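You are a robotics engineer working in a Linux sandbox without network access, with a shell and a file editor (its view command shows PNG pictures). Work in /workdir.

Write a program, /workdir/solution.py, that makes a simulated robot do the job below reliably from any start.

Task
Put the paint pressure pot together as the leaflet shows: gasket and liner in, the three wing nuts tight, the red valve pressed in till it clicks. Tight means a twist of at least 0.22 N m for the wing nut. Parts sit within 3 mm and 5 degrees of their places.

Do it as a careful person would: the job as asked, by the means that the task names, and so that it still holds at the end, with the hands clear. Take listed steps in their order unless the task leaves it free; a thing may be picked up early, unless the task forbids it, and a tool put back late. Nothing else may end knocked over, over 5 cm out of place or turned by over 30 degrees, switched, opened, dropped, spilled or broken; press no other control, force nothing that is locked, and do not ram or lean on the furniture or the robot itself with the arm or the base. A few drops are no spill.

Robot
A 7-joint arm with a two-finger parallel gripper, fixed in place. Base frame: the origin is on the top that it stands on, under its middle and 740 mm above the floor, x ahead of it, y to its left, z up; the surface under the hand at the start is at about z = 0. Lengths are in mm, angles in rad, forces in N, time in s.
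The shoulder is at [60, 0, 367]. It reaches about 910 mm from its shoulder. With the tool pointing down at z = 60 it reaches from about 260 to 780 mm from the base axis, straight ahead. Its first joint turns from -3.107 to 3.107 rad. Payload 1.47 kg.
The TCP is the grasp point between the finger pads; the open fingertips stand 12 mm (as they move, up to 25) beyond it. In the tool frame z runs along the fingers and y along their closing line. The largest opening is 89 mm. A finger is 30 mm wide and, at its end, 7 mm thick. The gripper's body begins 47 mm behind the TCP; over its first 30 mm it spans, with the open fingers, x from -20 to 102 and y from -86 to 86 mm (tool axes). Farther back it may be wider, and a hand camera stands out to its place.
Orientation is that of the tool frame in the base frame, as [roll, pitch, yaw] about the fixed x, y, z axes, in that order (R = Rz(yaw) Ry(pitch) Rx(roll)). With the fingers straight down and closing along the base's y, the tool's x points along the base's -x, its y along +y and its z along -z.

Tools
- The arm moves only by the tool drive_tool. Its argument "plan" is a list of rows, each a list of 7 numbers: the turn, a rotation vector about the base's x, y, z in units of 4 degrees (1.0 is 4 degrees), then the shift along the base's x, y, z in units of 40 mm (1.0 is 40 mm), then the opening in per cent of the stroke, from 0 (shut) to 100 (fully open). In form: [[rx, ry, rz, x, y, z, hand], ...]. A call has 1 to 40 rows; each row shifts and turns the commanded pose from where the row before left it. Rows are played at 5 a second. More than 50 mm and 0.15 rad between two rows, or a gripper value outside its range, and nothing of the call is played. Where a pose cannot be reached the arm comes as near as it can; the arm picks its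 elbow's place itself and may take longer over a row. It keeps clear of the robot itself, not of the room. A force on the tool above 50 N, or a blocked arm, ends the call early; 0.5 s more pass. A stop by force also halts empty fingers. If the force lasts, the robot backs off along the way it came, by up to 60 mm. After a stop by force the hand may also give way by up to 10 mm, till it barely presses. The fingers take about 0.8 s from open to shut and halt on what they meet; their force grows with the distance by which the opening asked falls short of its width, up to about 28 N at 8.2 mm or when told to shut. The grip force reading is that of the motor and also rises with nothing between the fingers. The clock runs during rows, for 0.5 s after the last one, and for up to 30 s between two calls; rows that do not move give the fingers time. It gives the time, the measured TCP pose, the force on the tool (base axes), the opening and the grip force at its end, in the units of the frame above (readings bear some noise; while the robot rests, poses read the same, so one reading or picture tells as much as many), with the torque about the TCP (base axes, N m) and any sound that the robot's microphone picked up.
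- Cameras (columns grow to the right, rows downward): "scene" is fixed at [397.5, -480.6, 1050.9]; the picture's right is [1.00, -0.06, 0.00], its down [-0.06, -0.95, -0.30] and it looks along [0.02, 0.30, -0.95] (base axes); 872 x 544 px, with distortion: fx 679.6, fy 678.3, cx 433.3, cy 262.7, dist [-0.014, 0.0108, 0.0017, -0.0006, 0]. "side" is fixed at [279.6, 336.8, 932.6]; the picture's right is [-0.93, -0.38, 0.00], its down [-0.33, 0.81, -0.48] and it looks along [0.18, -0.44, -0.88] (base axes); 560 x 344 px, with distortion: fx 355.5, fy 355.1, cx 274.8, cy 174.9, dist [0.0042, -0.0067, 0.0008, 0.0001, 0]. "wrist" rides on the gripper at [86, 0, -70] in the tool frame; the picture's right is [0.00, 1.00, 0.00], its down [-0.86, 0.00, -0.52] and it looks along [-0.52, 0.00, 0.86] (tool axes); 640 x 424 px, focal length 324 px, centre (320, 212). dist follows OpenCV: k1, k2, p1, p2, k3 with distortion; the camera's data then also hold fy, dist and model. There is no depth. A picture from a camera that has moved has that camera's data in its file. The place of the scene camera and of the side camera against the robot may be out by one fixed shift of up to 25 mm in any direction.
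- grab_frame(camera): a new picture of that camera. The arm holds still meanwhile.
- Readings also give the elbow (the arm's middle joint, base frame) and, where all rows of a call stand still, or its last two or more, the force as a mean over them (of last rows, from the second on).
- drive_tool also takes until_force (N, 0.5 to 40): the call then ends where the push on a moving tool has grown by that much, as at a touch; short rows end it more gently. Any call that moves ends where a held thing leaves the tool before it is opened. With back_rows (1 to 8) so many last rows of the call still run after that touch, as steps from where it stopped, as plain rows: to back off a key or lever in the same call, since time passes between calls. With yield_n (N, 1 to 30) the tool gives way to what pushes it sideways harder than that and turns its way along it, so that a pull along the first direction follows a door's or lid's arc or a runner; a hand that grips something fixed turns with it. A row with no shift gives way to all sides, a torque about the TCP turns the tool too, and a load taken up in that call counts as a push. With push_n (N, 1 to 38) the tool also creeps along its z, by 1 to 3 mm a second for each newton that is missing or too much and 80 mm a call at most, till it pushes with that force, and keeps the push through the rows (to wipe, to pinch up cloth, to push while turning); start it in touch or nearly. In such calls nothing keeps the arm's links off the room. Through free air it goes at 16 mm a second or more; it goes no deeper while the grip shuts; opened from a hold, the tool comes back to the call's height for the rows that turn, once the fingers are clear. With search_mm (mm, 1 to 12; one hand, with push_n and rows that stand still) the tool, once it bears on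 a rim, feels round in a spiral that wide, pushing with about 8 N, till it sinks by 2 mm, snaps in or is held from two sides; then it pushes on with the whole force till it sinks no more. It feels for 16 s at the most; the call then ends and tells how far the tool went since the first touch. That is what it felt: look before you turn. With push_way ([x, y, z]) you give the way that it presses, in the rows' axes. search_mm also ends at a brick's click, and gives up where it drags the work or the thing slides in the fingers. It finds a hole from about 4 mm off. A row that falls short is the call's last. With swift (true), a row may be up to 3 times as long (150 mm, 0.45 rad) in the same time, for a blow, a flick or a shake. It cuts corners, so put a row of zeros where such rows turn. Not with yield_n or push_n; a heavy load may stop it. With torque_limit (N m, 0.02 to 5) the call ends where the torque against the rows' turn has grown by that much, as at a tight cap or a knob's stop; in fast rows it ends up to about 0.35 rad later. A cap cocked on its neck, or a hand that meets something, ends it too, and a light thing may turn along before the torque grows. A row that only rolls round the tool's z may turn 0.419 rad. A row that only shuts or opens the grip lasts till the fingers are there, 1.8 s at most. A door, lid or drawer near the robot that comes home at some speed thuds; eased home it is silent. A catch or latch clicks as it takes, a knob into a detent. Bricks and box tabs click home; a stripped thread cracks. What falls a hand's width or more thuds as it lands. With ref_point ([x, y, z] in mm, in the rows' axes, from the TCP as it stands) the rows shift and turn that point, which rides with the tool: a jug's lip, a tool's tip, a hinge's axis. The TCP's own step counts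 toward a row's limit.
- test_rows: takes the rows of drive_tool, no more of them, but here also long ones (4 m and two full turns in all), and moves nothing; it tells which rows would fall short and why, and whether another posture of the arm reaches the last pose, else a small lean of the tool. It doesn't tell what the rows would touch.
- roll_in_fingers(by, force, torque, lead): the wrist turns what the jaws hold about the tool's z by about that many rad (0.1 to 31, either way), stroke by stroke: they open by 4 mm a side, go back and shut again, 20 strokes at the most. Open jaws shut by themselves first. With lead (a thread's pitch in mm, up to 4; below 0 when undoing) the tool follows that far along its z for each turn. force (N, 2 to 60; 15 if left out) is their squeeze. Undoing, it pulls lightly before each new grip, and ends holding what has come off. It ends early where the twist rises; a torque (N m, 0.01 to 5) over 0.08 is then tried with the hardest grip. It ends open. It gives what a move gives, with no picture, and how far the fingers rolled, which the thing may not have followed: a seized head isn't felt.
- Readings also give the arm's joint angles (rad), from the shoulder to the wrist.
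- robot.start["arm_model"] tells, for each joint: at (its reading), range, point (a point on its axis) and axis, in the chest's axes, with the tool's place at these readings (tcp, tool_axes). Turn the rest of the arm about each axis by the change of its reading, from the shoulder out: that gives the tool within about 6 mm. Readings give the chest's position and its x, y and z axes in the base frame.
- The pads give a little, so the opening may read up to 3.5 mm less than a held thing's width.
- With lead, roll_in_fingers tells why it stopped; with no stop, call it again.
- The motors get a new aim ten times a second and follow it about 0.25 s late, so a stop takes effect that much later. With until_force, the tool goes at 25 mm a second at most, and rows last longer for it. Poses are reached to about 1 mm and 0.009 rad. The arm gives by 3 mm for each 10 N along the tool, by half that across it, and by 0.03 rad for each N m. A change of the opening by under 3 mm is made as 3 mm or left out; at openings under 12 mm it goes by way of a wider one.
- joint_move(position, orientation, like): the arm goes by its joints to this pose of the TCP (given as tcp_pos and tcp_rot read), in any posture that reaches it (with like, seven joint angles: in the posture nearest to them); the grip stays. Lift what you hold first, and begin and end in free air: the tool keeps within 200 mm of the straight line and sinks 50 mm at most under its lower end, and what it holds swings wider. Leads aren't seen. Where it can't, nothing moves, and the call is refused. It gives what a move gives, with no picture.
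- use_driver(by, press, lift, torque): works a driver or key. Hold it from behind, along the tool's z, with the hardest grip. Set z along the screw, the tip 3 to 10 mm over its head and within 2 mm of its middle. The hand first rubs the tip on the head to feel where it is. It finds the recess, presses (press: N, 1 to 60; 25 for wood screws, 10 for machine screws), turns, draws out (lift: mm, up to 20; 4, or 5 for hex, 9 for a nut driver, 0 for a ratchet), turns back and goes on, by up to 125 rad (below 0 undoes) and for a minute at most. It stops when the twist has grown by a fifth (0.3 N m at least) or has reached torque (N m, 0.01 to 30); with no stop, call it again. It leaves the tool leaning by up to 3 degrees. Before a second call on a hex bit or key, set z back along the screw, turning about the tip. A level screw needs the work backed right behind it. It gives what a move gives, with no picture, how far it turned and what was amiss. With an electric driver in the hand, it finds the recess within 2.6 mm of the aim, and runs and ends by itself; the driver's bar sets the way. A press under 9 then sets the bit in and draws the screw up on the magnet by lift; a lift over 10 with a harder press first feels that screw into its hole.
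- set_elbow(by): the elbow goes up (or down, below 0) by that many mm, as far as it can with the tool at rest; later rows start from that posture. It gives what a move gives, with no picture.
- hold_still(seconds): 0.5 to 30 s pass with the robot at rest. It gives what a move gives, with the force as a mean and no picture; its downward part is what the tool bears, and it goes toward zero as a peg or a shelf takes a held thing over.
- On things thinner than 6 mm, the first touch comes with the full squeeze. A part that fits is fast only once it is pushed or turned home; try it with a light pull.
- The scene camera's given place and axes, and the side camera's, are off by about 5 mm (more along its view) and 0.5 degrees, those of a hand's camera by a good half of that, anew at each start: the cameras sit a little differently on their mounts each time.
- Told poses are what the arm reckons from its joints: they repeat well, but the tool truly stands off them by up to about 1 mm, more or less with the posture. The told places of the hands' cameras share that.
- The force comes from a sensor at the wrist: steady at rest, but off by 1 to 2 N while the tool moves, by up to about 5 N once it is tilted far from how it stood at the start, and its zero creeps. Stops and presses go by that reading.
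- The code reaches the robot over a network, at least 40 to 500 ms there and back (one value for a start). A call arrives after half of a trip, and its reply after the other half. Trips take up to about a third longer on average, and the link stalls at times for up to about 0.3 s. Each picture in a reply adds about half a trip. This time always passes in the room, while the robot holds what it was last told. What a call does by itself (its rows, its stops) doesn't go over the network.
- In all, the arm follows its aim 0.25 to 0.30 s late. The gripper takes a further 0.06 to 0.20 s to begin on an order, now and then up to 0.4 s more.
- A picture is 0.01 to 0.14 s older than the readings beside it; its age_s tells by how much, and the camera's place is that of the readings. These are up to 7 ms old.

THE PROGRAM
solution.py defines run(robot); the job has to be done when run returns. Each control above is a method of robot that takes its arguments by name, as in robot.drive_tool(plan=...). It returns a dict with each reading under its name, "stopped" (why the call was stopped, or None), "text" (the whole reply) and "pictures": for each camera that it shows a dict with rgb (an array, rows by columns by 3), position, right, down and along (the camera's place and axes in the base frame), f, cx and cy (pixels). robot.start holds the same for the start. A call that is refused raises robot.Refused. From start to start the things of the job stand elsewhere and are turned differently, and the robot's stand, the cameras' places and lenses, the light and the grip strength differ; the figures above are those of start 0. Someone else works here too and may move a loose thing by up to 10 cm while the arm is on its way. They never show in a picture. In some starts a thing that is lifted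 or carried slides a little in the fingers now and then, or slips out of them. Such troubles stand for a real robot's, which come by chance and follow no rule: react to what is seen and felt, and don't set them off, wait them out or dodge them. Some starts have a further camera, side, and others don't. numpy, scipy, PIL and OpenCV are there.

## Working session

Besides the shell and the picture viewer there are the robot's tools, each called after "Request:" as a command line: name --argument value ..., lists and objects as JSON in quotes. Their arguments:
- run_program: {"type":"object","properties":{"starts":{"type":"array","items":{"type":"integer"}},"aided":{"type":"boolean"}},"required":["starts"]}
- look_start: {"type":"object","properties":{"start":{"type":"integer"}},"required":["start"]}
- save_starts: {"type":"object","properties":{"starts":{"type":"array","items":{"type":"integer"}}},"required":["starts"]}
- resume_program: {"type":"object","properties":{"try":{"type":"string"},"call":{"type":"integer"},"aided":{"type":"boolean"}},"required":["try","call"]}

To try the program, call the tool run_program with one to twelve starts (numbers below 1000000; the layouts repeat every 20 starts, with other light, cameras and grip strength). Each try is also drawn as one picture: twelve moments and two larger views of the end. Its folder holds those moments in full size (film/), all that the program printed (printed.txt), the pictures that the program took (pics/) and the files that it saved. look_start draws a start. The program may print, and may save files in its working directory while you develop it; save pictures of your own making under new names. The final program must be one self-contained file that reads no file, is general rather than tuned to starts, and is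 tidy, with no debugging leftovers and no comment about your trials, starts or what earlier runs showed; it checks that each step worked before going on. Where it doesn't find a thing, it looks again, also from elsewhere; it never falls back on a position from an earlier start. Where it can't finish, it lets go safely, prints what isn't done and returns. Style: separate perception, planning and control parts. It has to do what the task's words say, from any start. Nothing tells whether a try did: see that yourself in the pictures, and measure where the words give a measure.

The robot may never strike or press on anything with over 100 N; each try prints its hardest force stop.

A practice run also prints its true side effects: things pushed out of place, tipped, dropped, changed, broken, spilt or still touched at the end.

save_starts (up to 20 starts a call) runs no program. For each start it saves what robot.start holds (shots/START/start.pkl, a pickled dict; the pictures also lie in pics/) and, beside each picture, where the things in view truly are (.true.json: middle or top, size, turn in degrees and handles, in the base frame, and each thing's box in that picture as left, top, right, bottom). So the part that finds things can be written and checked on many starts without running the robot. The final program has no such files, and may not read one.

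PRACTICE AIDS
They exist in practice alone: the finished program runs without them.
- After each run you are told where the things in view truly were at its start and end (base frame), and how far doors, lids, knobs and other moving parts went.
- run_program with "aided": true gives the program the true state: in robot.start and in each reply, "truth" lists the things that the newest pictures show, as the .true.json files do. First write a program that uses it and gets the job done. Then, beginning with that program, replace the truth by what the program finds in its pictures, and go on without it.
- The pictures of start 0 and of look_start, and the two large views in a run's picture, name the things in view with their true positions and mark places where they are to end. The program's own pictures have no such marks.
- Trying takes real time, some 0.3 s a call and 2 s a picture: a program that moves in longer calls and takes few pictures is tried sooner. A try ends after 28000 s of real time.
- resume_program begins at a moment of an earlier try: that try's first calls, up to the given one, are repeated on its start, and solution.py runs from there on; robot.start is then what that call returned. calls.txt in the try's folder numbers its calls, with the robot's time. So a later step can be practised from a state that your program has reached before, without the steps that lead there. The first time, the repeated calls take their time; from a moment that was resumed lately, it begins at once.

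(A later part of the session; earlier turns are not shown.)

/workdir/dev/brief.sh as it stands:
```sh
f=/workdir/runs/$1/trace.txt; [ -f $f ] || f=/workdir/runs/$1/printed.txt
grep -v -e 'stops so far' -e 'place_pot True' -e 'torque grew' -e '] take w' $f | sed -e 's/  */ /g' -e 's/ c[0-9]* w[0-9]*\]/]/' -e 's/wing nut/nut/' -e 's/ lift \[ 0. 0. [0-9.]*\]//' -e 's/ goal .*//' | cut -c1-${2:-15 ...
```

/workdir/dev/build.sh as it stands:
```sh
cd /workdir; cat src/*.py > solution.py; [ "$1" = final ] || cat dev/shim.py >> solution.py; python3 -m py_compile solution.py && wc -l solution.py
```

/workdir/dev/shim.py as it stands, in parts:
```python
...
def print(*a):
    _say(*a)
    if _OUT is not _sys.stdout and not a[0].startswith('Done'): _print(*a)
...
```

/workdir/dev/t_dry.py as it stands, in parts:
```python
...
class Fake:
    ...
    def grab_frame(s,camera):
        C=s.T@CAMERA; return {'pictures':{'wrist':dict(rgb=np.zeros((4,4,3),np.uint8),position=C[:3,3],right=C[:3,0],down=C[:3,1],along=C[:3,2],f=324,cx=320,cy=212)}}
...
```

```bash
cd /workdir && for f in runs/040_*/trace.txt; do echo $f; grep " tighten " $f | tail -3 | sed 's/^\[[^]]*\] tighten//' | cut -c1-200; done; grep -l -i crack runs/*/trace.txt runs/*/printed.txt; sed -n 1,117p src/00_head.py; cat src/15_hand.py
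```

```text
runs/040_start140/trace.txt
 (0.47:-0.02) 0.85!-0.04 0.87:0.45
 (-0.24:-0.01) 0.14!-0.15 0.17:0.31 0.20:0.34 0.23:0.31 0.27:0.31 0.30:0.33 0.33:0.40
 (-0.26:-0.01) 0.14!-0.20 0.17:0.17 0.20:0.43 0.24:0.38
runs/040_start142/trace.txt
 (-1.81:0.02) -1.44!0.05 -1.42:0.61
 (0.08:0.02) 0.44!0.01 0.46:0.63
 (0.68:0.02) 1.03!-0.03 1.05:0.40 1.08:0.43
runs/040_start143/trace.txt
 (0.97:0.01) 1.35!-0.06 1.37:0.56
 (0.04:0.00) 0.43!-0.14 0.45:0.28 0.47:0.43
 (0.55:0.00) 0.92!-0.05 0.94:0.41 0.96:0.36
runs/040_start144/trace.txt
 (0.81:-0.01) 1.20!-0.10 1.22:0.45
 (-0.14:-0.01) 0.25!-0.10 0.27:0.55
 (-0.34:-0.02) 0.04!-0.14 0.05:0.34 0.09:0.41
runs/040_start145/trace.txt
 (0.94:0.02) 1.33!-0.08 1.34:0.47
 (-0.47:0.02) -0.08!-0.04 -0.06:0.57
 (0.62:0.02) 1.01!-0.13 1.02:0.32 1.06:0.42
runs/040_start149/trace.txt
 (-1.88:0.01) -1.50!-0.04 -1.48:0.48
 (0.33:0.01) 0.74!-0.07 0.76:0.39 0.81:0.37
 (-0.88:0.02) -0.49!-0.13 -0.47:0.37 -0.44:0.45
runs/040_start150/trace.txt
 (-1.18:0.01) -0.79!0.03 -0.78:0.47
 (0.18:0.01) 0.58!-0.14 0.60:0.39 0.63:0.34
 (1.07:0.00) 1.45!-0.11 1.47:0.38 1.50:0.36
runs/040_start151/trace.txt
 (-1.33:0.00) -0.95!-0.01 -0.93:0.54
 (0.76:0.01) 1.13!-0.02 1.15:0.59
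 (-1.53:0.00) -1.18!-0.09 -1.17:0.41 -1.14:0.41
runs/040_start152/trace.txt
runs/040_start155/trace.txt
 (-2.05:0.01) -1.69!-0.05 -1.68:0.56
 (0.19:0.01) 0.58!-0.15 0.60:0.35 0.63:0.44
 (0.82:0.01) 1.21!-0.09 1.24:0.40 1.27:0.40
runs/040_start156/trace.txt
 (-1.80:0.01) -1.43!-0.01 -1.41:0.56
 (0.77:0.03) 1.18!-0.10 1.20:0.34 1.23:0.38 1.26:0.38
 (0.18:0.02) 0.58!-0.18 0.60:0.25 0.63:0.39 0.67:0.46
runs/040_start157/trace.txt
 (1.01:0.02) 1.41!0.00 1.42:0.46
 (0.41:0.03) 0.81!-0.13 0.82:0.38 0.86:0.33 0.89:0.35 0.93:0.34 0.96:0.39 0.99:0.35 1.03:0.42
 (0.55:0.02) 0.92!-0.14 0.93:0.40 0.96:0.36
"""Assembles the paint pressure pot: gasket, liner, lid, three wing nuts, relief valve.

The file has five parts: geometry and part models, perception, planning, control, and the job.
Lengths are in mm, angles in rad, forces in N; a pose is a 4 x 4 matrix in the base frame.
"""
import contextlib
import functools
import itertools
from dataclasses import dataclass

import cv2
import numpy as np
from scipy import ndimage
from scipy.spatial import ConvexHull, cKDTree
from scipy.spatial.transform import Rotation

# ======================================================================================
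# Geometry
# ======================================================================================

DEG = np.pi / 180
EX, EY, EZ = np.eye(3)


def unit(v):
    v = np.asarray(v, float)
    return v / np.maximum(np.linalg.norm(v, axis=-1, keepdims=True), 1e-9)


def norm(v):
    return np.linalg.norm(v, axis=-1)


def wrap(angle, period=2 * np.pi):
    return (angle + period / 2) % period - period / 2


def heading(angle):
    return np.array([np.cos(angle), np.sin(angle), 0.0])


def rot(vector):
    return cv2.Rodrigues(np.asarray(vector, float))[0]


def rotvec(matrix):
    return Rotation.from_matrix(matrix).as_rotvec()


def angle_between(a, b):
    return np.arccos(np.clip(np.sum(unit(a) * unit(b), axis=-1), -1, 1))


def swing(a, b):
    """The smallest rotation that turns direction a into direction b."""
    axis = np.cross(a, b)
    if norm(axis) < 1e-6:
        axis = np.cross(a, EX if abs(a[0]) < 0.9 else EY)
    return rot(unit(axis) * angle_between(a, b))


def pose(position=(0, 0, 0), rotation=(EX, EY, EZ)):
    matrix = np.zeros(np.broadcast_shapes(np.shape(position)[:-1], np.shape(rotation)[:-2]) + (4, 4))
    matrix[..., :3, 3], matrix[..., :3, :3], matrix[..., 3, 3] = position, rotation, 1
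    return matrix


def spin(angle):
    return pose(rotation=rot(EZ * angle))


def inverse(frame):
    return pose(-frame[:3, :3].T @ frame[:3, 3], frame[:3, :3].T)


def apply(frame, points):
    """Points given in a frame (or in each of several frames), as they lie in its parent."""
    origin = frame[:3, 3] if frame.ndim == 2 else frame[:, None, :3, 3]
    return np.asarray(points) @ frame[..., :3, :3].swapaxes(-1, -2) + origin


def shifted(frame, shift):
    return pose(frame[..., :3, 3] + shift, frame[..., :3, :3])


def turned(frame, rotation, pivot):
    """The frame after a rotation about a point, both given in the frame's parent."""
    return pose(pivot - rotation @ pivot, rotation) @ frame


def gap(a, b):
    """Distance and angle between two poses."""
    return norm(a[:3, 3] - b[:3, 3]), norm(rotvec(a[:3, :3] @ b[:3, :3].T))


def tilt(frame):
    return angle_between(frame[..., :3, 2], EZ)


def grid(*axes):
    return np.stack(np.meshgrid(*axes, indexing="ij"), -1).reshape(-1, len(axes))


def fractions(length, step):
    count = max(1, int(round(length / step)))
    return (np.arange(count) + 0.5) / count


def spread(index, count):
    """So many entries, taken evenly from a list of indices."""
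    return index[np.arange(count) * len(index) // count] if len(index) else np.zeros(count, int)


def thinned(points, cell):
    return points[np.unique(np.rint(points / cell), axis=0, return_index=True)[1]]




# ---- the robot's hand, in the tool frame ----

STROKE, FINGER_WIDTH = 89.0, 31.0
CAMERA = pose((86, 0, -70), np.array([[0, 1, 0], [-0.8558, 0, -0.5173], [-0.5173, 0, 0.8558]]).T)


def fingertip(opening):
    """How far the fingertips stand beyond the TCP; the fingers ride on swinging links."""
    return np.sqrt(55 ** 2 - (opening / 2 - 9) ** 2) - 29.8


def finger_boxes(opening):
    """Both fingers as boxes, each given by its ranges in x, y and z."""
    tip, pad, half = fingertip(opening), opening / 2, FINGER_WIDTH / 2
    sections = ((7.5, 0, 17), (11.5, 17, 39), (20, 39, 50), (42, 50, 75))
    return [((-half, half), sorted((side * pad, side * (pad + thickness))), (tip - rear, tip - front))
            for side in (-1, 1) for thickness, front, rear in sections]


@functools.lru_cache(maxsize=None)
def hand_balls(opening):
    """Balls (rows of x, y, z and radius) for the fingers, the gripper's body, the box on its back and the camera."""
    def filled(box, step, radius):
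        return grid(*(np.linspace(low, high, int(np.ceil((high - low) / step)) + 1) for low, high in box), [radius])

    fingers = [filled(box, step, radius) - (0, 0, 1.5, 0) for box, (step, radius)
               in zip(finger_boxes(opening), itertools.cycle(((4.5, 1.5), (8, 2), (16, 3), (21, 5))))]
    return np.vstack([*fingers,
                      filled(((-10, 10), (-30, 30), (-70, -70)), 30, 24),
                      filled(((0, 0), (-22, 22), (-160, -105)), 60, 46),
                      filled(((-46, -46), (-14, 14), (-140, -112)), 30, 20),
                      filled(((50, 90), (-14, 14), (-84, -84)), 40, 32)])
```

```bash
cd /workdir && sh dev/build.sh final && cp solution.py tmp/final_v8.py && cp -r src tmp/src_v8 && md5sum solution.py && df -h /workdir | tail -1
```

```text
1985 solution.py
9887a631de6d2221bc4c7ed51ea2086a  solution.py
/dev/vda        252G  6.8G   75G   9% /
```

Request:
run_program --starts '[172,173,174,175,176,177,178,179,160,161,167,168]' --aided false

```text
start 172: the program ran to its end; ended at 1072 s after 492 calls; force stops 0; side effects: none; picture: runs/047_start172/film.png
truly, at the start (base frame, mm): blue pressure pot middle [392.0, -53.0, 68.0], turned 163.0 degrees; black gasket middle [214.0, 104.0, 20.0], turned -38.0 degrees; white liner cup middle [380.0, 336.0, 46.0], turned 117.0 degrees; pot lid middle [585.0, 12.0, 58.0], turned -177.0 degrees; red relief valve middle [757.0, -256.0, 20.0], turned -146.0 degrees; wing nut middle [591.0, -458.0, 12.0], turned -6.0 degrees; wing nut middle [544.0, -315.0, 12.0], turned 2.0 degrees; wing nut middle [623.0, -327.0, 20.0], turned 21.0 degrees
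truly, at the end (base frame, mm): blue pressure pot middle [392.0, -52.0, 68.0], turned 163.0 degrees; black gasket middle [392.0, -52.0, 94.0], turned -3.0 degrees; white liner cup middle [392.0, -52.0, 64.0], turned 93.0 degrees; pot lid middle [388.0, -63.0, 89.0], turned 163.0 degrees; red relief valve middle [391.0, -53.0, 156.0], turned -135.0 degrees; wing nut middle [448.0, -39.0, 130.0], turned -21.0 degrees; wing nut middle [352.0, -10.0, 130.0], turned -148.0 degrees; wing nut middle [375.0, -108.0, 130.0], turned -37.0 degrees; paint pot leaflet middle [625.0, 183.0, 133.0], turned -47.0 degrees; lid board middle [629.0, -226.0, 39.0], turned -45.0 degrees
Done: finding the parts.
Done: the gasket.
Done: the liner.
Trying again: the lid slipped out of the fingers.
Done: the lid.
Done: the wing nuts.
Done: the valve.

start 173: the program ran to its end; ended at 774 s after 427 calls; force stops 0; side effects: none; picture: runs/047_start173/film.png
truly, at the start (base frame, mm): blue pressure pot middle [530.0, -42.0, 68.0], turned -101.0 degrees; black gasket middle [278.0, 98.0, 20.0], turned -66.0 degrees; white liner cup middle [349.0, 216.0, 54.0], turned -85.0 degrees; pot lid middle [728.0, -268.0, 70.0], turned -44.0 degrees; red relief valve middle [642.0, -229.0, 28.0], turned -158.0 degrees; wing nut middle [585.0, -203.0, 12.0], turned 169.0 degrees; wing nut middle [626.0, -359.0, 20.0], turned -17.0 degrees; wing nut middle [716.0, -393.0, 20.0], turned 123.0 degrees
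truly, at the end (base frame, mm): blue pressure pot middle [531.0, -42.0, 68.0], turned -102.0 degrees; black gasket middle [531.0, -42.0, 94.0], turned -34.0 degrees; white liner cup middle [531.0, -42.0, 64.0], turned -123.0 degrees; pot lid middle [528.0, -33.0, 89.0], turned 18.0 degrees; red relief valve middle [531.0, -43.0, 156.0], turned -128.0 degrees; wing nut middle [492.0, -85.0, 130.0], turned 91.0 degrees; wing nut middle [587.0, -54.0, 130.0], turned -60.0 degrees; wing nut middle [512.0, 13.0, 130.0], turned 158.0 degrees; paint pot leaflet middle [746.0, 95.0, 133.0], turned -42.0 degrees; gasket board middle [320.0, 116.0, 9.0], turned -66.0 degrees
Done: finding the parts.
Done: the gasket.
Done: the liner.
Done: the lid.
Done: the wing nuts.
Done: the valve.

start 174: the program ran to its end; ended at 870 s after 409 calls; force stops 0; side effects: none; picture: runs/047_start174/film.png
truly, at the start (base frame, mm): blue pressure pot middle [393.0, 30.0, 68.0], turned 159.0 degrees; black gasket middle [192.0, 176.0, 20.0], turned -32.0 degrees; white liner cup middle [248.0, 336.0, 50.0], turned 173.0 degrees; pot lid middle [587.0, -117.0, 70.0], turned -44.0 degrees; red relief valve middle [650.0, -304.0, 20.0], turned -75.0 degrees; wing nut middle [718.0, -86.0, 12.0], turned -77.0 degrees; wing nut middle [527.0, -192.0, 20.0], turned 173.0 degrees; wing nut middle [525.0, -261.0, 20.0], turned -69.0 degrees; lid board middle [553.0, -151.0, 39.0], turned -44.0 degrees
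truly, at the end (base frame, mm): blue pressure pot middle [393.0, 30.0, 68.0], turned 159.0 degrees; black gasket middle [393.0, 29.0, 94.0], turned -142.0 degrees; white liner cup middle [393.0, 29.0, 64.0], turned 108.0 degrees; pot lid middle [386.0, 37.0, 89.0], turned 39.0 degrees; red relief valve middle [392.0, 29.0, 156.0], turned -40.0 degrees; wing nut middle [450.0, 39.0, 130.0], turned -58.0 degrees; wing nut middle [372.0, -25.0, 130.0], turned 128.0 degrees; wing nut middle [356.0, 75.0, 130.0], turned -49.0 degrees; paint pot leaflet middle [574.0, 240.0, 133.0], turned -41.0 degrees; lid board middle [553.0, -151.0, 39.0], turned -44.0 degrees
Done: finding the parts.
Done: the gasket.
Done: the liner.
Done: the lid.
Done: the wing nuts.
Done: the valve.

start 175: the program ran to its end; ended at 1263 s after 553 calls; force stops 0; side effects: none; picture: runs/047_start175/film.png
truly, at the start (base frame, mm): blue pressure pot middle [340.0, 65.0, 68.0], turned -46.0 degrees; black gasket middle [152.0, 262.0, 20.0], turned -74.0 degrees; white liner cup middle [423.0, 166.0, 46.0], turned 118.0 degrees; pot lid middle [589.0, -111.0, 65.0], turned 29.0 degrees; red relief valve middle [441.0, -9.0, 20.0], turned 28.0 degrees; wing nut middle [532.0, 55.0, 12.0], turned -50.0 degrees; wing nut middle [512.0, -199.0, 20.0], turned 47.0 degrees; wing nut middle [551.0, -252.0, 20.0], turned 12.0 degrees; paint pot leaflet middle [553.0, 282.0, 133.0], turned -44.0 degrees
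truly, at the end (base frame, mm): blue pressure pot middle [340.0, 64.0, 68.0], turned -46.0 degrees; black gasket middle [340.0, 64.0, 94.0], turned 147.0 degrees; white liner cup middle [340.0, 64.0, 64.0], turned 97.0 degrees; pot lid middle [330.0, 66.0, 89.0], turned 74.0 degrees; red relief valve middle [918.0, -210.0, 10.0], turned 140.0 degrees; wing nut middle [382.0, 105.0, 130.0], turned -36.0 degrees; wing nut middle [284.0, 80.0, 130.0], turned 84.0 degrees; wing nut middle [354.0, 8.0, 130.0], turned -3.0 degrees; lid board middle [572.0, -154.0, 39.0], turned -53.0 degrees
Done: finding the parts.
Done: the gasket.
Done: the liner.
Done: the lid.
Done: the wing nuts.
Trying again: the valve slipped out of the fingers.
Trying again: the valve lies where the hand cannot get at it.
Trying again: the valve lies where the hand cannot get at it.
Trying again: the valve lies where the hand cannot get at it.
Trying again: the valve lies where the hand cannot get at it.
Trying again: the valve lies where the hand cannot get at it.
Trying again: the valve lies where the hand cannot get at it.
Trying again: the valve lies where the hand cannot get at it.
Trying again: the valve lies where the hand cannot get at it.
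Trying again: the valve lies where the hand cannot get at it.
Trying again: the valve lies where the hand cannot get at it.
Trying again: the valve lies where the hand cannot get at it.
Trying again: the valve lies where the hand cannot get at it.
Trying again: the valve lies where the hand cannot get at it.
Stopped, as 14 attempts did not do it. Not done: the valve.

start 176: the program ran to its end; ended at 927 s after 462 calls; force stops 1, the hardest at 50 N; side effects: none; picture: runs/047_start176/film.png
truly, at the start (base frame, mm): blue pressure pot middle [390.0, -129.0, 68.0], turned -79.0 degrees; black gasket middle [236.0, 79.0, 20.0], turned -38.0 degrees; white liner cup middle [311.0, 242.0, 49.0], turned 135.0 degrees; pot lid middle [600.0, -208.0, 70.0], turned -26.0 degrees; red relief valve middle [561.0, -83.0, 20.0], turned 135.0 degrees; wing nut middle [681.0, -327.0, 8.0], turned -135.0 degrees; wing nut middle [543.0, -326.0, 20.0], turned -104.0 degrees; wing nut middle [572.0, -367.0, 20.0], turned 110.0 degrees; lid board middle [571.0, -263.0, 39.0], turned -49.0 degrees
truly, at the end (base frame, mm): blue pressure pot middle [390.0, -129.0, 68.0], turned -80.0 degrees; black gasket middle [389.0, -129.0, 94.0], turned -20.0 degrees; white liner cup middle [390.0, -129.0, 64.0], turned 53.0 degrees; pot lid middle [399.0, -128.0, 89.0], turned -80.0 degrees; red relief valve middle [389.0, -129.0, 156.0], turned 130.0 degrees; wing nut middle [447.0, -118.0, 130.0], turned 27.0 degrees; wing nut middle [352.0, -85.0, 130.0], turned -126.0 degrees; wing nut middle [370.0, -184.0, 130.0], turned 100.0 degrees; lid board middle [571.0, -263.0, 39.0], turned -49.0 degrees; paint pot leaflet middle [599.0, 158.0, 133.0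], turned -50.0 degrees
Done: finding the parts.
Done: the gasket.
Done: the liner.
Done: the lid.
Trying again: the fingers missed the wing nut.
Done: the wing nuts.
Done: the valve.

start 177: the program ran to its end; ended at 840 s after 451 calls; force stops 0; side effects: none; picture: runs/047_start177/film.png
truly, at the start (base frame, mm): blue pressure pot middle [441.0, -120.0, 68.0], turned 143.0 degrees; black gasket middle [194.0, 140.0, 20.0], turned -9.0 degrees; white liner cup middle [425.0, 91.0, 46.0], turned -101.0 degrees; pot lid middle [663.0, -192.0, 70.0], turned -45.0 degrees; red relief valve middle [726.0, -125.0, 20.0], turned 62.0 degrees; wing nut middle [840.0, -263.0, 12.0], turned 55.0 degrees; wing nut middle [554.0, -303.0, 20.0], turned 165.0 degrees; wing nut middle [623.0, -326.0, 20.0], turned 20.0 degrees; gasket board middle [201.0, 185.0, 9.0], turned -9.0 degrees
truly, at the end (base frame, mm): blue pressure pot middle [440.0, -119.0, 68.0], turned 142.0 degrees; black gasket middle [441.0, -120.0, 94.0], turned 7.0 degrees; white liner cup middle [441.0, -120.0, 64.0], turned -114.0 degrees; pot lid middle [449.0, -121.0, 89.0], turned -98.0 degrees; red relief valve middle [439.0, -120.0, 156.0], turned 36.0 degrees; wing nut middle [498.0, -127.0, 130.0], turned -45.0 degrees; wing nut middle [405.0, -165.0, 130.0], turned 131.0 degrees; wing nut middle [418.0, -66.0, 130.0], turned -84.0 degrees; lid board middle [629.0, -226.0, 39.0], turned -45.0 degrees; paint pot leaflet middle [658.0, 202.0, 133.0], turned -44.0 degrees
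Done: finding the parts.
Trying again: the gasket slipped out of the fingers.
Done: the gasket.
Done: the liner.
Done: the lid.
Done: the wing nuts.
Done: the valve.

start 178: the program ran to its end; ended at 806 s after 438 calls; force stops 0; side effects: none; picture: runs/047_start178/film.png
truly, at the start (base frame, mm): blue pressure pot middle [303.0, -255.0, 68.0], turned 117.0 degrees; black gasket middle [238.0, 74.0, 20.0], turned -75.0 degrees; white liner cup middle [220.0, -100.0, 46.0], turned -50.0 degrees; pot lid middle [341.0, -490.0, 70.0], turned -95.0 degrees; red relief valve middle [234.0, -414.0, 28.0], turned -115.0 degrees; wing nut middle [318.0, -639.0, 12.0], turned 110.0 degrees; wing nut middle [246.0, -519.0, 20.0], turned -13.0 degrees; wing nut middle [198.0, -553.0, 20.0], turned -179.0 degrees; lid board middle [293.0, -486.0, 39.0], turned -95.0 degrees; paint pot leaflet middle [539.0, -227.0, 133.0], turned -87.0 degrees
truly, at the end (base frame, mm): blue pressure pot middle [303.0, -253.0, 68.0], turned 117.0 degrees; black gasket middle [304.0, -254.0, 94.0], turned 164.0 degrees; white liner cup middle [303.0, -254.0, 64.0], turned -49.0 degrees; pot lid middle [312.0, -260.0, 89.0], turned -123.0 degrees; red relief valve middle [303.0, -254.0, 156.0], turned -84.0 degrees; wing nut middle [306.0, -196.0, 130.0], turned 149.0 degrees; wing nut middle [251.0, -280.0, 130.0], turned -127.0 degrees; wing nut middle [351.0, -285.0, 130.0], turned 131.0 degrees; paint pot leaflet middle [539.0, -227.0, 133.0], turned -87.0 degrees; lid board middle [293.0, -486.0, 39.0], turned -95.0 degrees
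Done: finding the parts.
Done: the gasket.
Trying again: the liner slipped out of the fingers.
Done: the liner.
Done: the lid.
Trying again: the wing nut has moved.
Done: the wing nuts.
Done: the valve.

start 179: the program ran to its end; ended at 837 s after 430 calls; force stops 0; side effects: none; picture: runs/047_start179/film.png
truly, at the start (base frame, mm): blue pressure pot middle [265.0, -327.0, 68.0], turned -88.0 degrees; black gasket middle [234.0, -33.0, 20.0], turned -94.0 degrees; white liner cup middle [430.0, -119.0, 46.0], turned 104.0 degrees; pot lid middle [339.0, -554.0, 70.0], turned 6.0 degrees; red relief valve middle [356.0, -455.0, 20.0], turned -106.0 degrees; wing nut middle [419.0, -412.0, 12.0], turned -145.0 degrees; wing nut middle [235.0, -648.0, 20.0], turned 55.0 degrees; wing nut middle [162.0, -649.0, 12.0], turned 92.0 degrees; paint pot leaflet middle [610.0, -374.0, 133.0], turned -95.0 degrees; gasket board middle [278.0, -36.0, 9.0], turned -94.0 degrees
truly, at the end (base frame, mm): blue pressure pot middle [264.0, -326.0, 68.0], turned -88.0 degrees; black gasket middle [265.0, -327.0, 94.0], turned -19.0 degrees; white liner cup middle [265.0, -327.0, 64.0], turned 51.0 degrees; pot lid middle [258.0, -318.0, 89.0], turned 32.0 degrees; red relief valve middle [264.0, -327.0, 156.0], turned -105.0 degrees; wing nut middle [234.0, -277.0, 130.0], turned 78.0 degrees; wing nut middle [322.0, -325.0, 130.0], turned 92.0 degrees; wing nut middle [237.0, -378.0, 130.0], turned -40.0 degrees; paint pot leaflet middle [610.0, -374.0, 133.0], turned -95.0 degrees; lid board middle [285.0, -605.0, 39.0], turned -90.0 degrees
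Done: finding the parts.
Done: the gasket.
Done: the liner.
Done: the lid.
Done: the wing nuts.
Done: the valve.

start 160: the program ran to its end; ended at 905 s after 466 calls; force stops 0; side effects: none; picture: runs/047_start160/film.png
truly, at the start (base frame, mm): blue pressure pot middle [475.0, -151.0, 68.0], turned -3.0 degrees; black gasket middle [283.0, 136.0, 20.0], turned -57.0 degrees; white liner cup middle [305.0, -96.0, 46.0], turned 152.0 degrees; pot lid middle [713.0, -247.0, 70.0], turned -32.0 degrees; red relief valve middle [568.0, -270.0, 20.0], turned 96.0 degrees; wing nut middle [779.0, -321.0, 20.0], turned 147.0 degrees; wing nut middle [643.0, -335.0, 20.0], turned -160.0 degrees; wing nut middle [704.0, -386.0, 20.0], turned 33.0 degrees; gasket board middle [321.0, 160.0, 9.0], turned -57.0 degrees; paint pot leaflet middle [732.0, 47.0, 133.0], turned -50.0 degrees
truly, at the end (base frame, mm): blue pressure pot middle [475.0, -150.0, 68.0], turned -3.0 degrees; black gasket middle [475.0, -151.0, 94.0], turned 165.0 degrees; white liner cup middle [476.0, -150.0, 64.0], turned 120.0 degrees; pot lid middle [476.0, -141.0, 89.0], turned -4.0 degrees; red relief valve middle [476.0, -151.0, 156.0], turned 126.0 degrees; wing nut middle [479.0, -93.0, 130.0], turned -177.0 degrees; wing nut middle [423.0, -176.0, 130.0], turned 126.0 degrees; wing nut middle [523.0, -182.0, 130.0], turned -5.0 degrees; paint pot leaflet middle [732.0, 47.0, 133.0], turned -50.0 degrees; lid board middle [687.0, -288.0, 39.0], turned -32.0 degrees
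Done: finding the parts.
Done: the gasket.
Done: the liner.
Done: the lid.
Done: the wing nuts.
Trying again: the valve slipped out of the fingers.
Done: the valve.

start 161: the program ran to its end; ended at 988 s after 497 calls; force stops 0; side effects: none; picture: runs/047_start161/film.png
truly, at the start (base frame, mm): blue pressure pot middle [395.0, -88.0, 68.0], turned 38.0 degrees; black gasket middle [189.0, 110.0, 20.0], turned -33.0 degrees; white liner cup middle [251.0, 237.0, 54.0], turned -122.0 degrees; pot lid middle [602.0, -215.0, 70.0], turned 136.0 degrees; red relief valve middle [369.0, -255.0, 20.0], turned 70.0 degrees; wing nut middle [274.0, -42.0, 12.0], turned -13.0 degrees; wing nut middle [496.0, -337.0, 12.0], turned -126.0 degrees; wing nut middle [527.0, -371.0, 12.0], turned -155.0 degrees; lid board middle [586.0, -217.0, 39.0], turned -48.0 degrees
truly, at the end (base frame, mm): blue pressure pot middle [395.0, -89.0, 68.0], turned 38.0 degrees; black gasket middle [395.0, -89.0, 94.0], turned -23.0 degrees; white liner cup middle [395.0, -89.0, 64.0], turned 159.0 degrees; pot lid middle [391.0, -98.0, 89.0], turned 158.0 degrees; red relief valve middle [394.0, -89.0, 156.0], turned 113.0 degrees; wing nut middle [373.0, -142.0, 130.0], turned -7.0 degrees; wing nut middle [359.0, -43.0, 130.0], turned 55.0 degrees; wing nut middle [452.0, -80.0, 130.0], turned 160.0 degrees; paint pot leaflet middle [588.0, 178.0, 133.0], turned -38.0 degrees; lid board middle [586.0, -218.0, 39.0], turned -48.0 degrees
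Done: finding the parts.
Trying again: the gasket slipped out of the fingers.
Done: the gasket.
Trying again: the liner slipped out of the fingers.
Done: the liner.
Done: the lid.
Trying again: the wing nut has moved.
Trying again: the wing nut slipped out of the fingers.
Done: the wing nuts.
Done: the valve.

start 167: the program ran to its end; ended at 1122 s after 494 calls; force stops 0; side effects: none; picture: runs/047_start167/film.png
truly, at the start (base frame, mm): blue pressure pot middle [468.0, 135.0, 68.0], turned -13.0 degrees; black gasket middle [180.0, 196.0, 20.0], turned -33.0 degrees; white liner cup middle [259.0, 312.0, 54.0], turned -91.0 degrees; pot lid middle [766.0, 277.0, 50.0], turned 144.0 degrees; red relief valve middle [542.0, 16.0, 20.0], turned 164.0 degrees; wing nut middle [853.0, 50.0, 12.0], turned 164.0 degrees; wing nut middle [711.0, 117.0, 20.0], turned 101.0 degrees; wing nut middle [759.0, 62.0, 12.0], turned 78.0 degrees; paint pot leaflet middle [394.0, 489.0, 133.0], turned -1.0 degrees; gasket board middle [205.0, 234.0, 9.0], turned -33.0 degrees
truly, at the end (base frame, mm): blue pressure pot middle [466.0, 135.0, 68.0], turned -13.0 degrees; black gasket middle [467.0, 134.0, 94.0], turned -73.0 degrees; white liner cup middle [467.0, 135.0, 64.0], turned -140.0 degrees; pot lid middle [474.0, 127.0, 89.0], turned -133.0 degrees; red relief valve middle [467.0, 134.0, 156.0], turned -157.0 degrees; wing nut middle [480.0, 191.0, 130.0], turned -39.0 degrees; wing nut middle [411.0, 118.0, 130.0], turned 110.0 degrees; wing nut middle [509.0, 95.0, 130.0], turned -49.0 degrees; lid board middle [710.0, 192.0, 39.0], turned 1.0 degrees; paint pot leaflet middle [394.0, 489.0, 133.0], turned -1.0 degrees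; gasket board middle [205.0, 234.0, 9.0], turned -33.0 degrees
Done: finding the parts.
Trying again: the gasket slipped out of the fingers.
Done: the gasket.
Done: the liner.
Done: the lid.
Trying again: the wing nut slipped out of the fingers.
Done: the wing nuts.
Done: the valve.

start 168: the program ran to its end; ended at 976 s after 469 calls; force stops 0; side effects: none; picture: runs/047_start168/film.png
truly, at the start (base frame, mm): blue pressure pot middle [332.0, -11.0, 68.0], turned -88.0 degrees; black gasket middle [181.0, 148.0, 20.0], turned -51.0 degrees; white liner cup middle [282.0, 293.0, 50.0], turned -2.0 degrees; pot lid middle [628.0, -157.0, 70.0], turned -45.0 degrees; red relief valve middle [613.0, -15.0, 20.0], turned -128.0 degrees; wing nut middle [627.0, -374.0, 12.0], turned 51.0 degrees; wing nut middle [559.0, -226.0, 20.0], turned -27.0 degrees; wing nut middle [608.0, -280.0, 20.0], turned -22.0 degrees; paint pot leaflet middle [639.0, 230.0, 133.0], turned -42.0 degrees; gasket board middle [216.0, 176.0, 9.0], turned -51.0 degrees
truly, at the end (base frame, mm): blue pressure pot middle [332.0, -10.0, 68.0], turned -88.0 degrees; black gasket middle [332.0, -11.0, 94.0], turned -162.0 degrees; white liner cup middle [332.0, -10.0, 64.0], turned -50.0 degrees; pot lid middle [326.0, -3.0, 89.0], turned 32.0 degrees; red relief valve middle [331.0, -11.0, 156.0], turned -130.0 degrees; wing nut middle [390.0, -9.0, 130.0], turned -167.0 degrees; wing nut middle [304.0, -62.0, 130.0], turned -170.0 degrees; wing nut middle [301.0, 39.0, 130.0], turned -103.0 degrees; paint pot leaflet middle [639.0, 230.0, 133.0], turned -42.0 degrees; lid board middle [594.0, -191.0, 39.0], turned -45.0 degrees
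Done: finding the parts.
Done: the gasket.
Done: the liner.
Done: the lid.
Trying again: the wing nut slipped out of the fingers.
Done: the wing nuts.
Done: the valve.
```

```bash
cd /workdir && md5sum solution.py tmp/final_v8.py && ls runs/047_start176 && cat runs/047_start176/printed.txt && grep -n -v -E "s (grab_frame|joint_move|drive_tool)$" runs/047_start176/calls.txt | cut -c1-220 | head -40; cat dev/w.py
```

```text
9887a631de6d2221bc4c7ed51ea2086a  solution.py
9887a631de6d2221bc4c7ed51ea2086a  tmp/final_v8.py
calls.txt
film
film.png
pics
printed.txt
solution.py
Done: finding the parts.
Done: the gasket.
Done: the liner.
Done: the lid.
Trying again: the fingers missed the wing nut.
Done: the wing nuts.
Done: the valve.
"""montage of wrist pictures by call number, for runs without a log"""
import cv2,numpy as np,sys,glob
run=sys.argv[1]; calls=[int(l.split()[0]) for l in open(f'/workdir/runs/{run}/calls.txt') if 'grab_frame' in l]
files=sorted(glob.glob(f'/workdir/runs/{run}/pics/*_wrist.png'),key=lambda f:(len(f),f))[1:]
ims=[]
for c in map(int,sys.argv[2:]):
    i=np.argmin(np.abs(np.array(calls)-c)); im=cv2.resize(cv2.imread(files[i]),(520,344)); cv2.putText(im,str(calls[i]),(5,18),0,0.6,(0,255,255),1); ims.append(im)
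ims+=[0*im]*(-len(ims)%3)
cv2.imwrite('/workdir/tmp/a.jpg',np.vstack([np.hstack(ims[i:i+3]) for i in range(0,len(ims),3)]))
```

View /workdir/runs/047_start175/film.png

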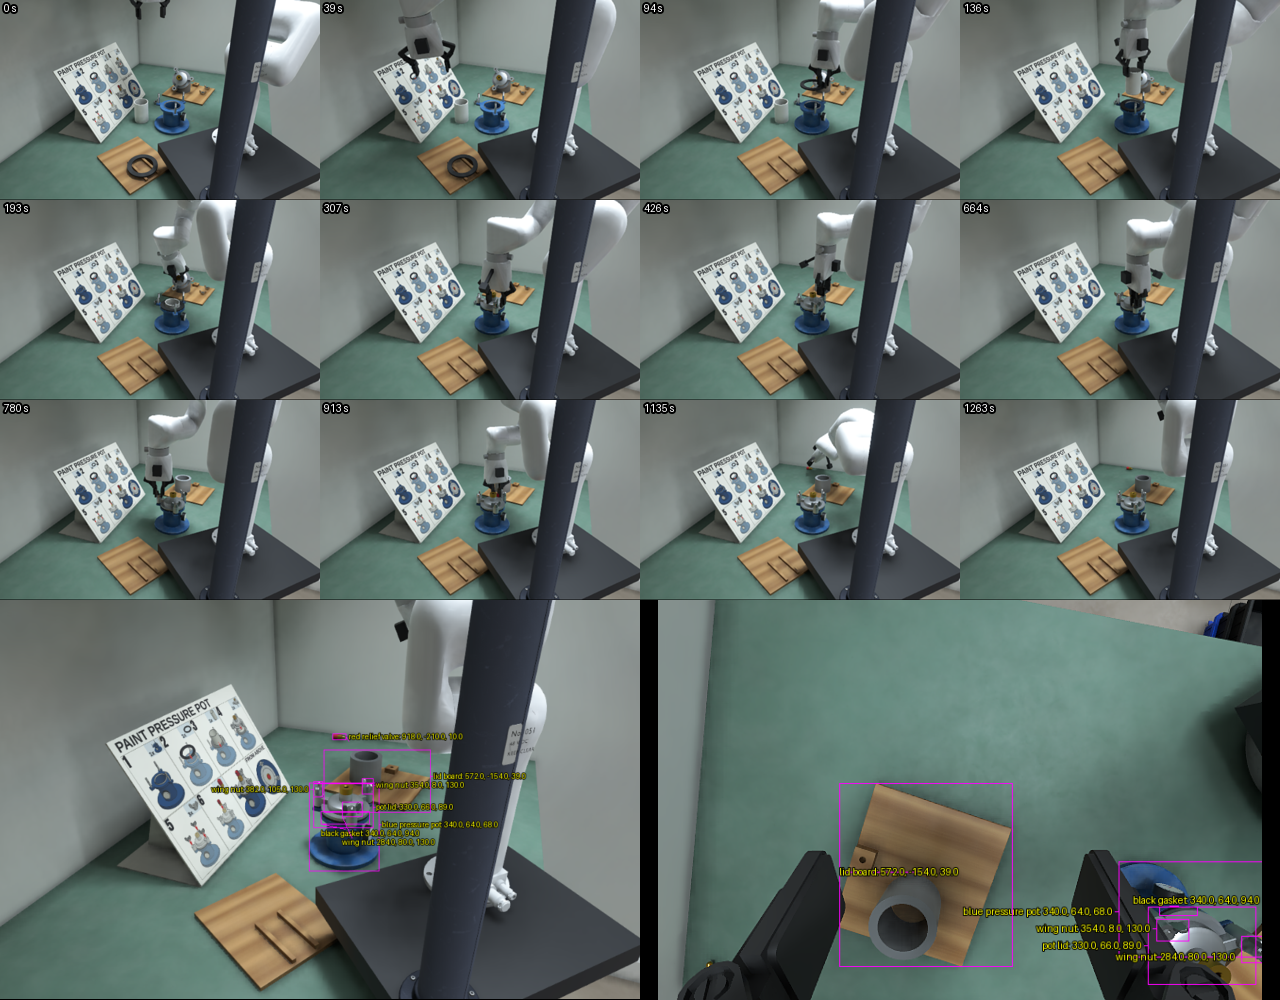

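View /workdir/runs/047_start176/film.png

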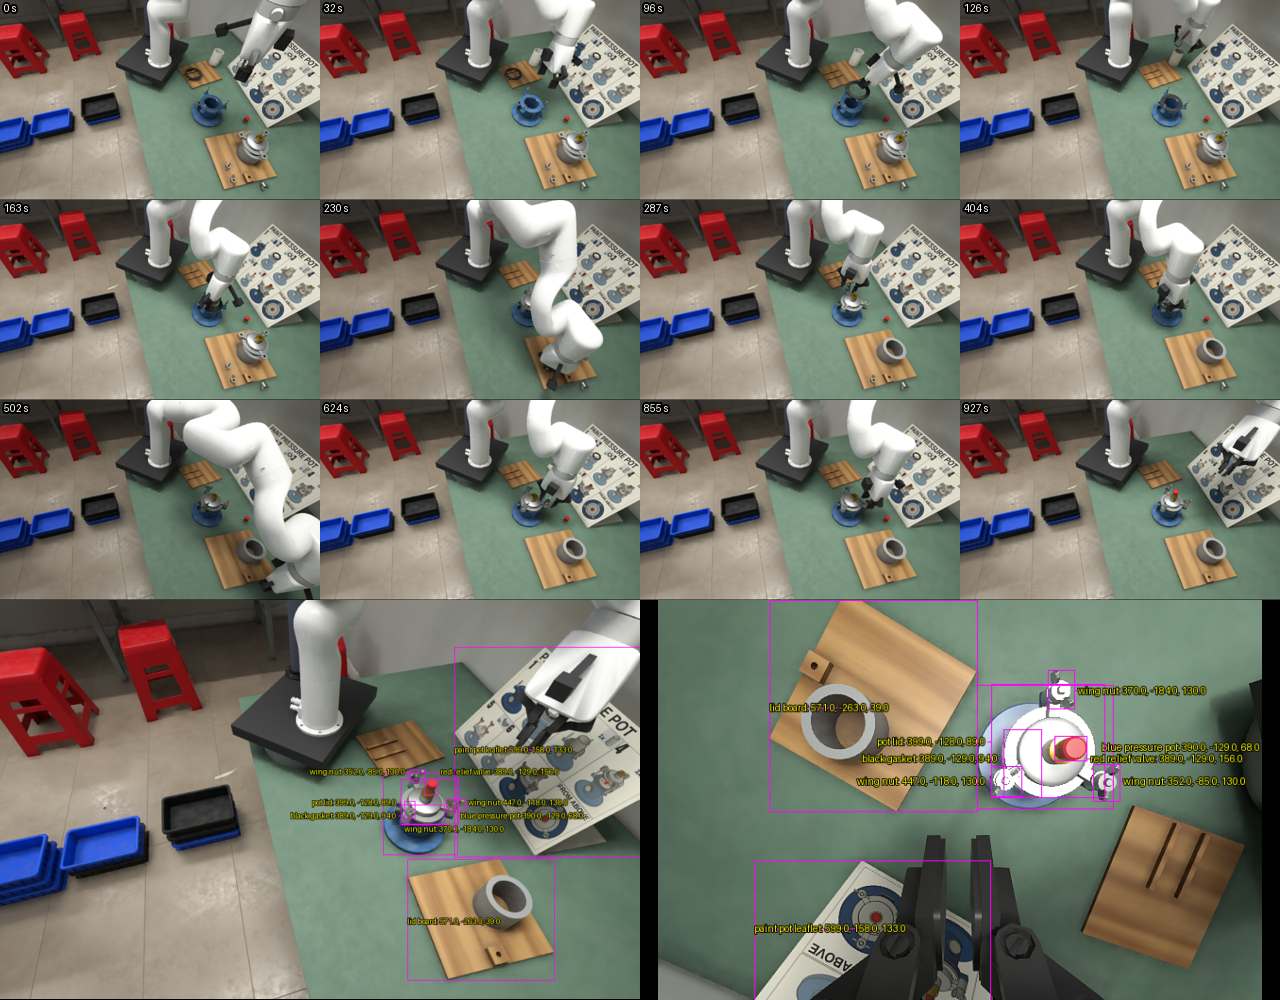

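```bash
cd /workdir && awk '$2>470 && $2<580' runs/047_start176/calls.txt | paste - - - -; awk '$2>880 && $2<1060' runs/047_start175/calls.txt | paste - - - -; sh dev/brief.sh 025_start76 | grep -n -A8 w37 | head -40
```

```text
216 474.0 s joint_move	217 475.7 s joint_move	218 476.7 s joint_move	219 476.9 s grab_frame
220 479.5 s joint_move	221 479.7 s grab_frame	222 484.8 s joint_move	223 484.9 s grab_frame
224 486.3 s joint_move	225 492.2 s joint_move	226 493.2 s joint_move	227 493.3 s grab_frame
228 498.2 s drive_tool	229 501.6 s joint_move	230 501.8 s grab_frame	231 504.7 s drive_tool
232 506.2 s drive_tool	233 507.5 s drive_tool	234 508.9 s drive_tool	235 510.5 s joint_move
236 512.0 s drive_tool	237 512.2 s grab_frame	238 515.2 s joint_move	239 515.5 s grab_frame
240 522.1 s joint_move	241 522.3 s grab_frame	242 524.7 s joint_move	243 524.9 s grab_frame
244 528.2 s drive_tool	245 532.9 s joint_move	246 535.4 s drive_tool	247 536.7 s drive_tool
248 539.0 s drive_tool	249 541.0 s joint_move	250 542.2 s joint_move	251 547.6 s joint_move
252 548.6 s joint_move	253 548.8 s grab_frame	254 549.3 s grab_frame	255 550.6 s drive_tool
256 553.4 s drive_tool	257 554.6 s drive_tool	258 555.9 s drive_tool	259 558.9 s joint_move
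260 560.4 s drive_tool	261 560.6 s grab_frame	262 563.5 s joint_move	263 563.7 s grab_frame
264 566.1 s joint_move	265 566.3 s grab_frame	266 568.7 s joint_move	267 568.9 s grab_frame
268 572.5 s drive_tool	269 575.9 s joint_move	270 578.4 s drive_tool	
396 880.5 s drive_tool	397 881.5 s drive_tool	398 883.2 s drive_tool	399 884.7 s drive_tool
400 887.0 s joint_move	401 888.3 s joint_move	402 890.0 s drive_tool	403 890.3 s grab_frame
404 891.8 s joint_move	405 896.2 s joint_move	406 897.4 s joint_move	407 897.7 s grab_frame
408 901.5 s drive_tool	409 905.3 s joint_move	410 905.6 s grab_frame	411 908.6 s drive_tool
412 910.1 s drive_tool	413 912.6 s drive_tool	414 914.1 s joint_move	415 915.6 s joint_move
416 917.2 s drive_tool	417 918.7 s drive_tool	418 920.5 s joint_move	419 922.3 s drive_tool
420 922.6 s grab_frame	421 925.3 s joint_move	422 925.6 s grab_frame	423 935.0 s joint_move
424 935.3 s grab_frame	425 939.6 s joint_move	426 939.9 s grab_frame	427 945.0 s joint_move
428 945.3 s grab_frame	429 949.6 s joint_move	430 950.8 s joint_move	431 951.1 s grab_frame
432 952.8 s joint_move	433 955.1 s joint_move	434 959.3 s joint_move	435 961.5 s joint_move
436 962.9 s joint_move	437 963.2 s grab_frame	438 967.7 s joint_move	439 968.0 s grab_frame
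440 973.6 s joint_move	441 973.9 s grab_frame	442 980.6 s drive_tool	443 982.6 s joint_move
444 982.9 s grab_frame	445 987.2 s joint_move	446 987.5 s grab_frame	447 990.9 s joint_move
448 991.1 s grab_frame	449 996.9 s joint_move	450 997.2 s grab_frame	451 1004.1 s drive_tool
452 1006.3 s joint_move	453 1006.6 s grab_frame	454 1011.0 s joint_move	455 1011.3 s grab_frame
456 1014.4 s joint_move	457 1014.7 s grab_frame	458 1020.4 s joint_move	459 1020.7 s grab_frame
460 1027.2 s drive_tool	461 1029.2 s joint_move	462 1029.5 s grab_frame	463 1033.9 s joint_move
464 1034.2 s grab_frame	465 1037.6 s joint_move	466 1037.9 s grab_frame	467 1043.6 s joint_move
468 1043.9 s grab_frame	469 1050.3 s drive_tool	470 1052.3 s joint_move	471 1052.6 s grab_frame
472 1057.0 s joint_move	473 1057.3 s grab_frame		
53:[226 481s] to_seat w37 cost 5.96 lean 1/90 tipz 15.5
54-[235 502s] REFUSED joint_move it found no way there; nothing moved
55-[240 526s] place_pot False 1v pot [ 389.6 -129.3 -0. ] T0.0 Y40 s0.81 | err [-0.4 -0.3 -0. ] T0 Y-79.0
56-[249 543s] see_in_hand d [-5.9 0. -2.2] r [-0.1 10.7 0.7] w16.7 nut [ 447.6 -120.1 139.1] T10.7 Y175 s0.47 | err [-0.7 1.9 -3.5] T3 Y-54.0
57-[249 543s] place_pot False 1v pot [ 390. -129. -0.] T0.0 Y40 s0.81 | err [ 0. -0. -0.] T0 Y-79.0
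58-[251 544s] see_in_hand d [-0.5 0.2 -0.4] r [ 0. -3. 0.3] w16.7 nut [ 447.3 -120. 143.6] T3.0 Y175 s0.46 | err [-0.8 1.5 -4.8] T8 Y-54.0
59-[251 544s] place_pot False 1v pot [ 390. -129. -0.] T0.0 Y40 s0.81 | err [ 0. -0. -0.] T0 Y-79.0
60-[253 548s] move False left [-0.1 -0.2 8.6] F [-0.8, -1.0, 0.3]
61-[255 552s] move False left [1. 0.1 8.2] F [-1.1, -1.2, 0.5]
```

```bash
cd /workdir && python3 dev/w.py 047_start176 219 223 227 230 237 239; cat > solution.py <<'E'
def run(robot):
    print(robot.start['text'][:900])
    o = robot.grab_frame(camera='wrist')
    print([(t['name'], t['centre'], t['tilt'], t['yaw']) for t in o.get('truth', [])])
    raise RuntimeError('probe only')
E
```

```text
(no output)
```

Request:
resume_program --try "047_start176" --call 232 --aided true

```text
start 176: the program crashed; ended at 507 s after 1 calls; force stops 1, the hardest at 50 N; side effects: pot nut is still touched; picture: runs/048_start176/film.png
truly, at the start (base frame, mm): blue pressure pot middle [390.0, -129.0, 68.0], turned -79.0 degrees; black gasket middle [236.0, 79.0, 20.0], turned -38.0 degrees; white liner cup middle [311.0, 242.0, 49.0], turned 135.0 degrees; pot lid middle [600.0, -208.0, 70.0], turned -26.0 degrees; red relief valve middle [561.0, -83.0, 20.0], turned 135.0 degrees; wing nut middle [681.0, -327.0, 8.0], turned -135.0 degrees; wing nut middle [543.0, -326.0, 20.0], turned -104.0 degrees; wing nut middle [572.0, -367.0, 20.0], turned 110.0 degrees; lid board middle [571.0, -263.0, 39.0], turned -49.0 degrees
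truly, at the end (base frame, mm): blue pressure pot middle [390.0, -129.0, 68.0], turned -79.0 degrees; black gasket middle [389.0, -129.0, 95.0], turned -20.0 degrees; white liner cup middle [390.0, -129.0, 64.0], turned 53.0 degrees; pot lid middle [399.0, -127.0, 89.0], turned -79.0 degrees; red relief valve middle [561.0, -83.0, 20.0], turned 135.0 degrees; wing nut middle [674.0, -322.0, 14.0], turned 165.0 degrees; wing nut middle [352.0, -85.0, 131.0], turned 12.0 degrees; wing nut middle [371.0, -184.0, 131.0], turned -123.0 degrees; lid board middle [571.0, -263.0, 39.0], turned -49.0 degrees
time_s: 506.2
tcp_pos: [680.3, -329.5, 25.8]
tcp_rot: [-3.126, -0.014, -0.782]
ft_force: [-0.2, -0.8, 1.9]
mean force: [0.24, 0.27, 2.17]
moment: [0.03, 0.06, 0.03]
gripper_width: 16.8
grip_force: 27.7
joint angles: [-0.478, 1.278, -0.026, 0.895, 0.044, 0.951, 0.271]
elbow: [322.0, -137.2, 400.9]
joints allow a turn about the tool's z of: [2.967, -3.491]
chest position: [-0.1, 0.0, 367.0]
chest axes: [[1.0, 0.0, 0.0], [0.0, 1.0, 0.0], [0.0, 0.0, 1.0]]
stops so far: 1, the hardest at 50 N
stopped in row 1: the force on the tool passed its limit at 50 N (the readings are from after the stop); the commanded pose is now the measured one
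[('blue pressure pot', [390.0, -129.0, 68.0], 0, -79.0), ('black gasket', [389.0, -129.0, 95.0], 0, -20.0), ('white liner cup', [390.0, -129.0, 64.0], 0, 53.0), ('pot lid', [399.0, -127.0, 89.0], 0, -79.0), ('red relief valve', [561.0, -83.0, 20.0], 0, 135.0), ('wing nut', [673.0, -322.0, 14.0], 48, 165.0), ('wing nut', [352.0, -85.0, 131.0], 0, 12.0), ('wing nut', [371.0, -184.0, 131.0], 0, -123.0), ('lid board', [571.0, -263.0, 39.0], 0, -49.0)]
Traceback (most recent call last):
  File "solution.py", line 5, in run
    raise RuntimeError('probe only')
RuntimeError: probe only
```

```bash
cd /workdir && cp tmp/final_v8.py solution.py; ls runs | tail -2
```

```text
047_start179
048_start176
```

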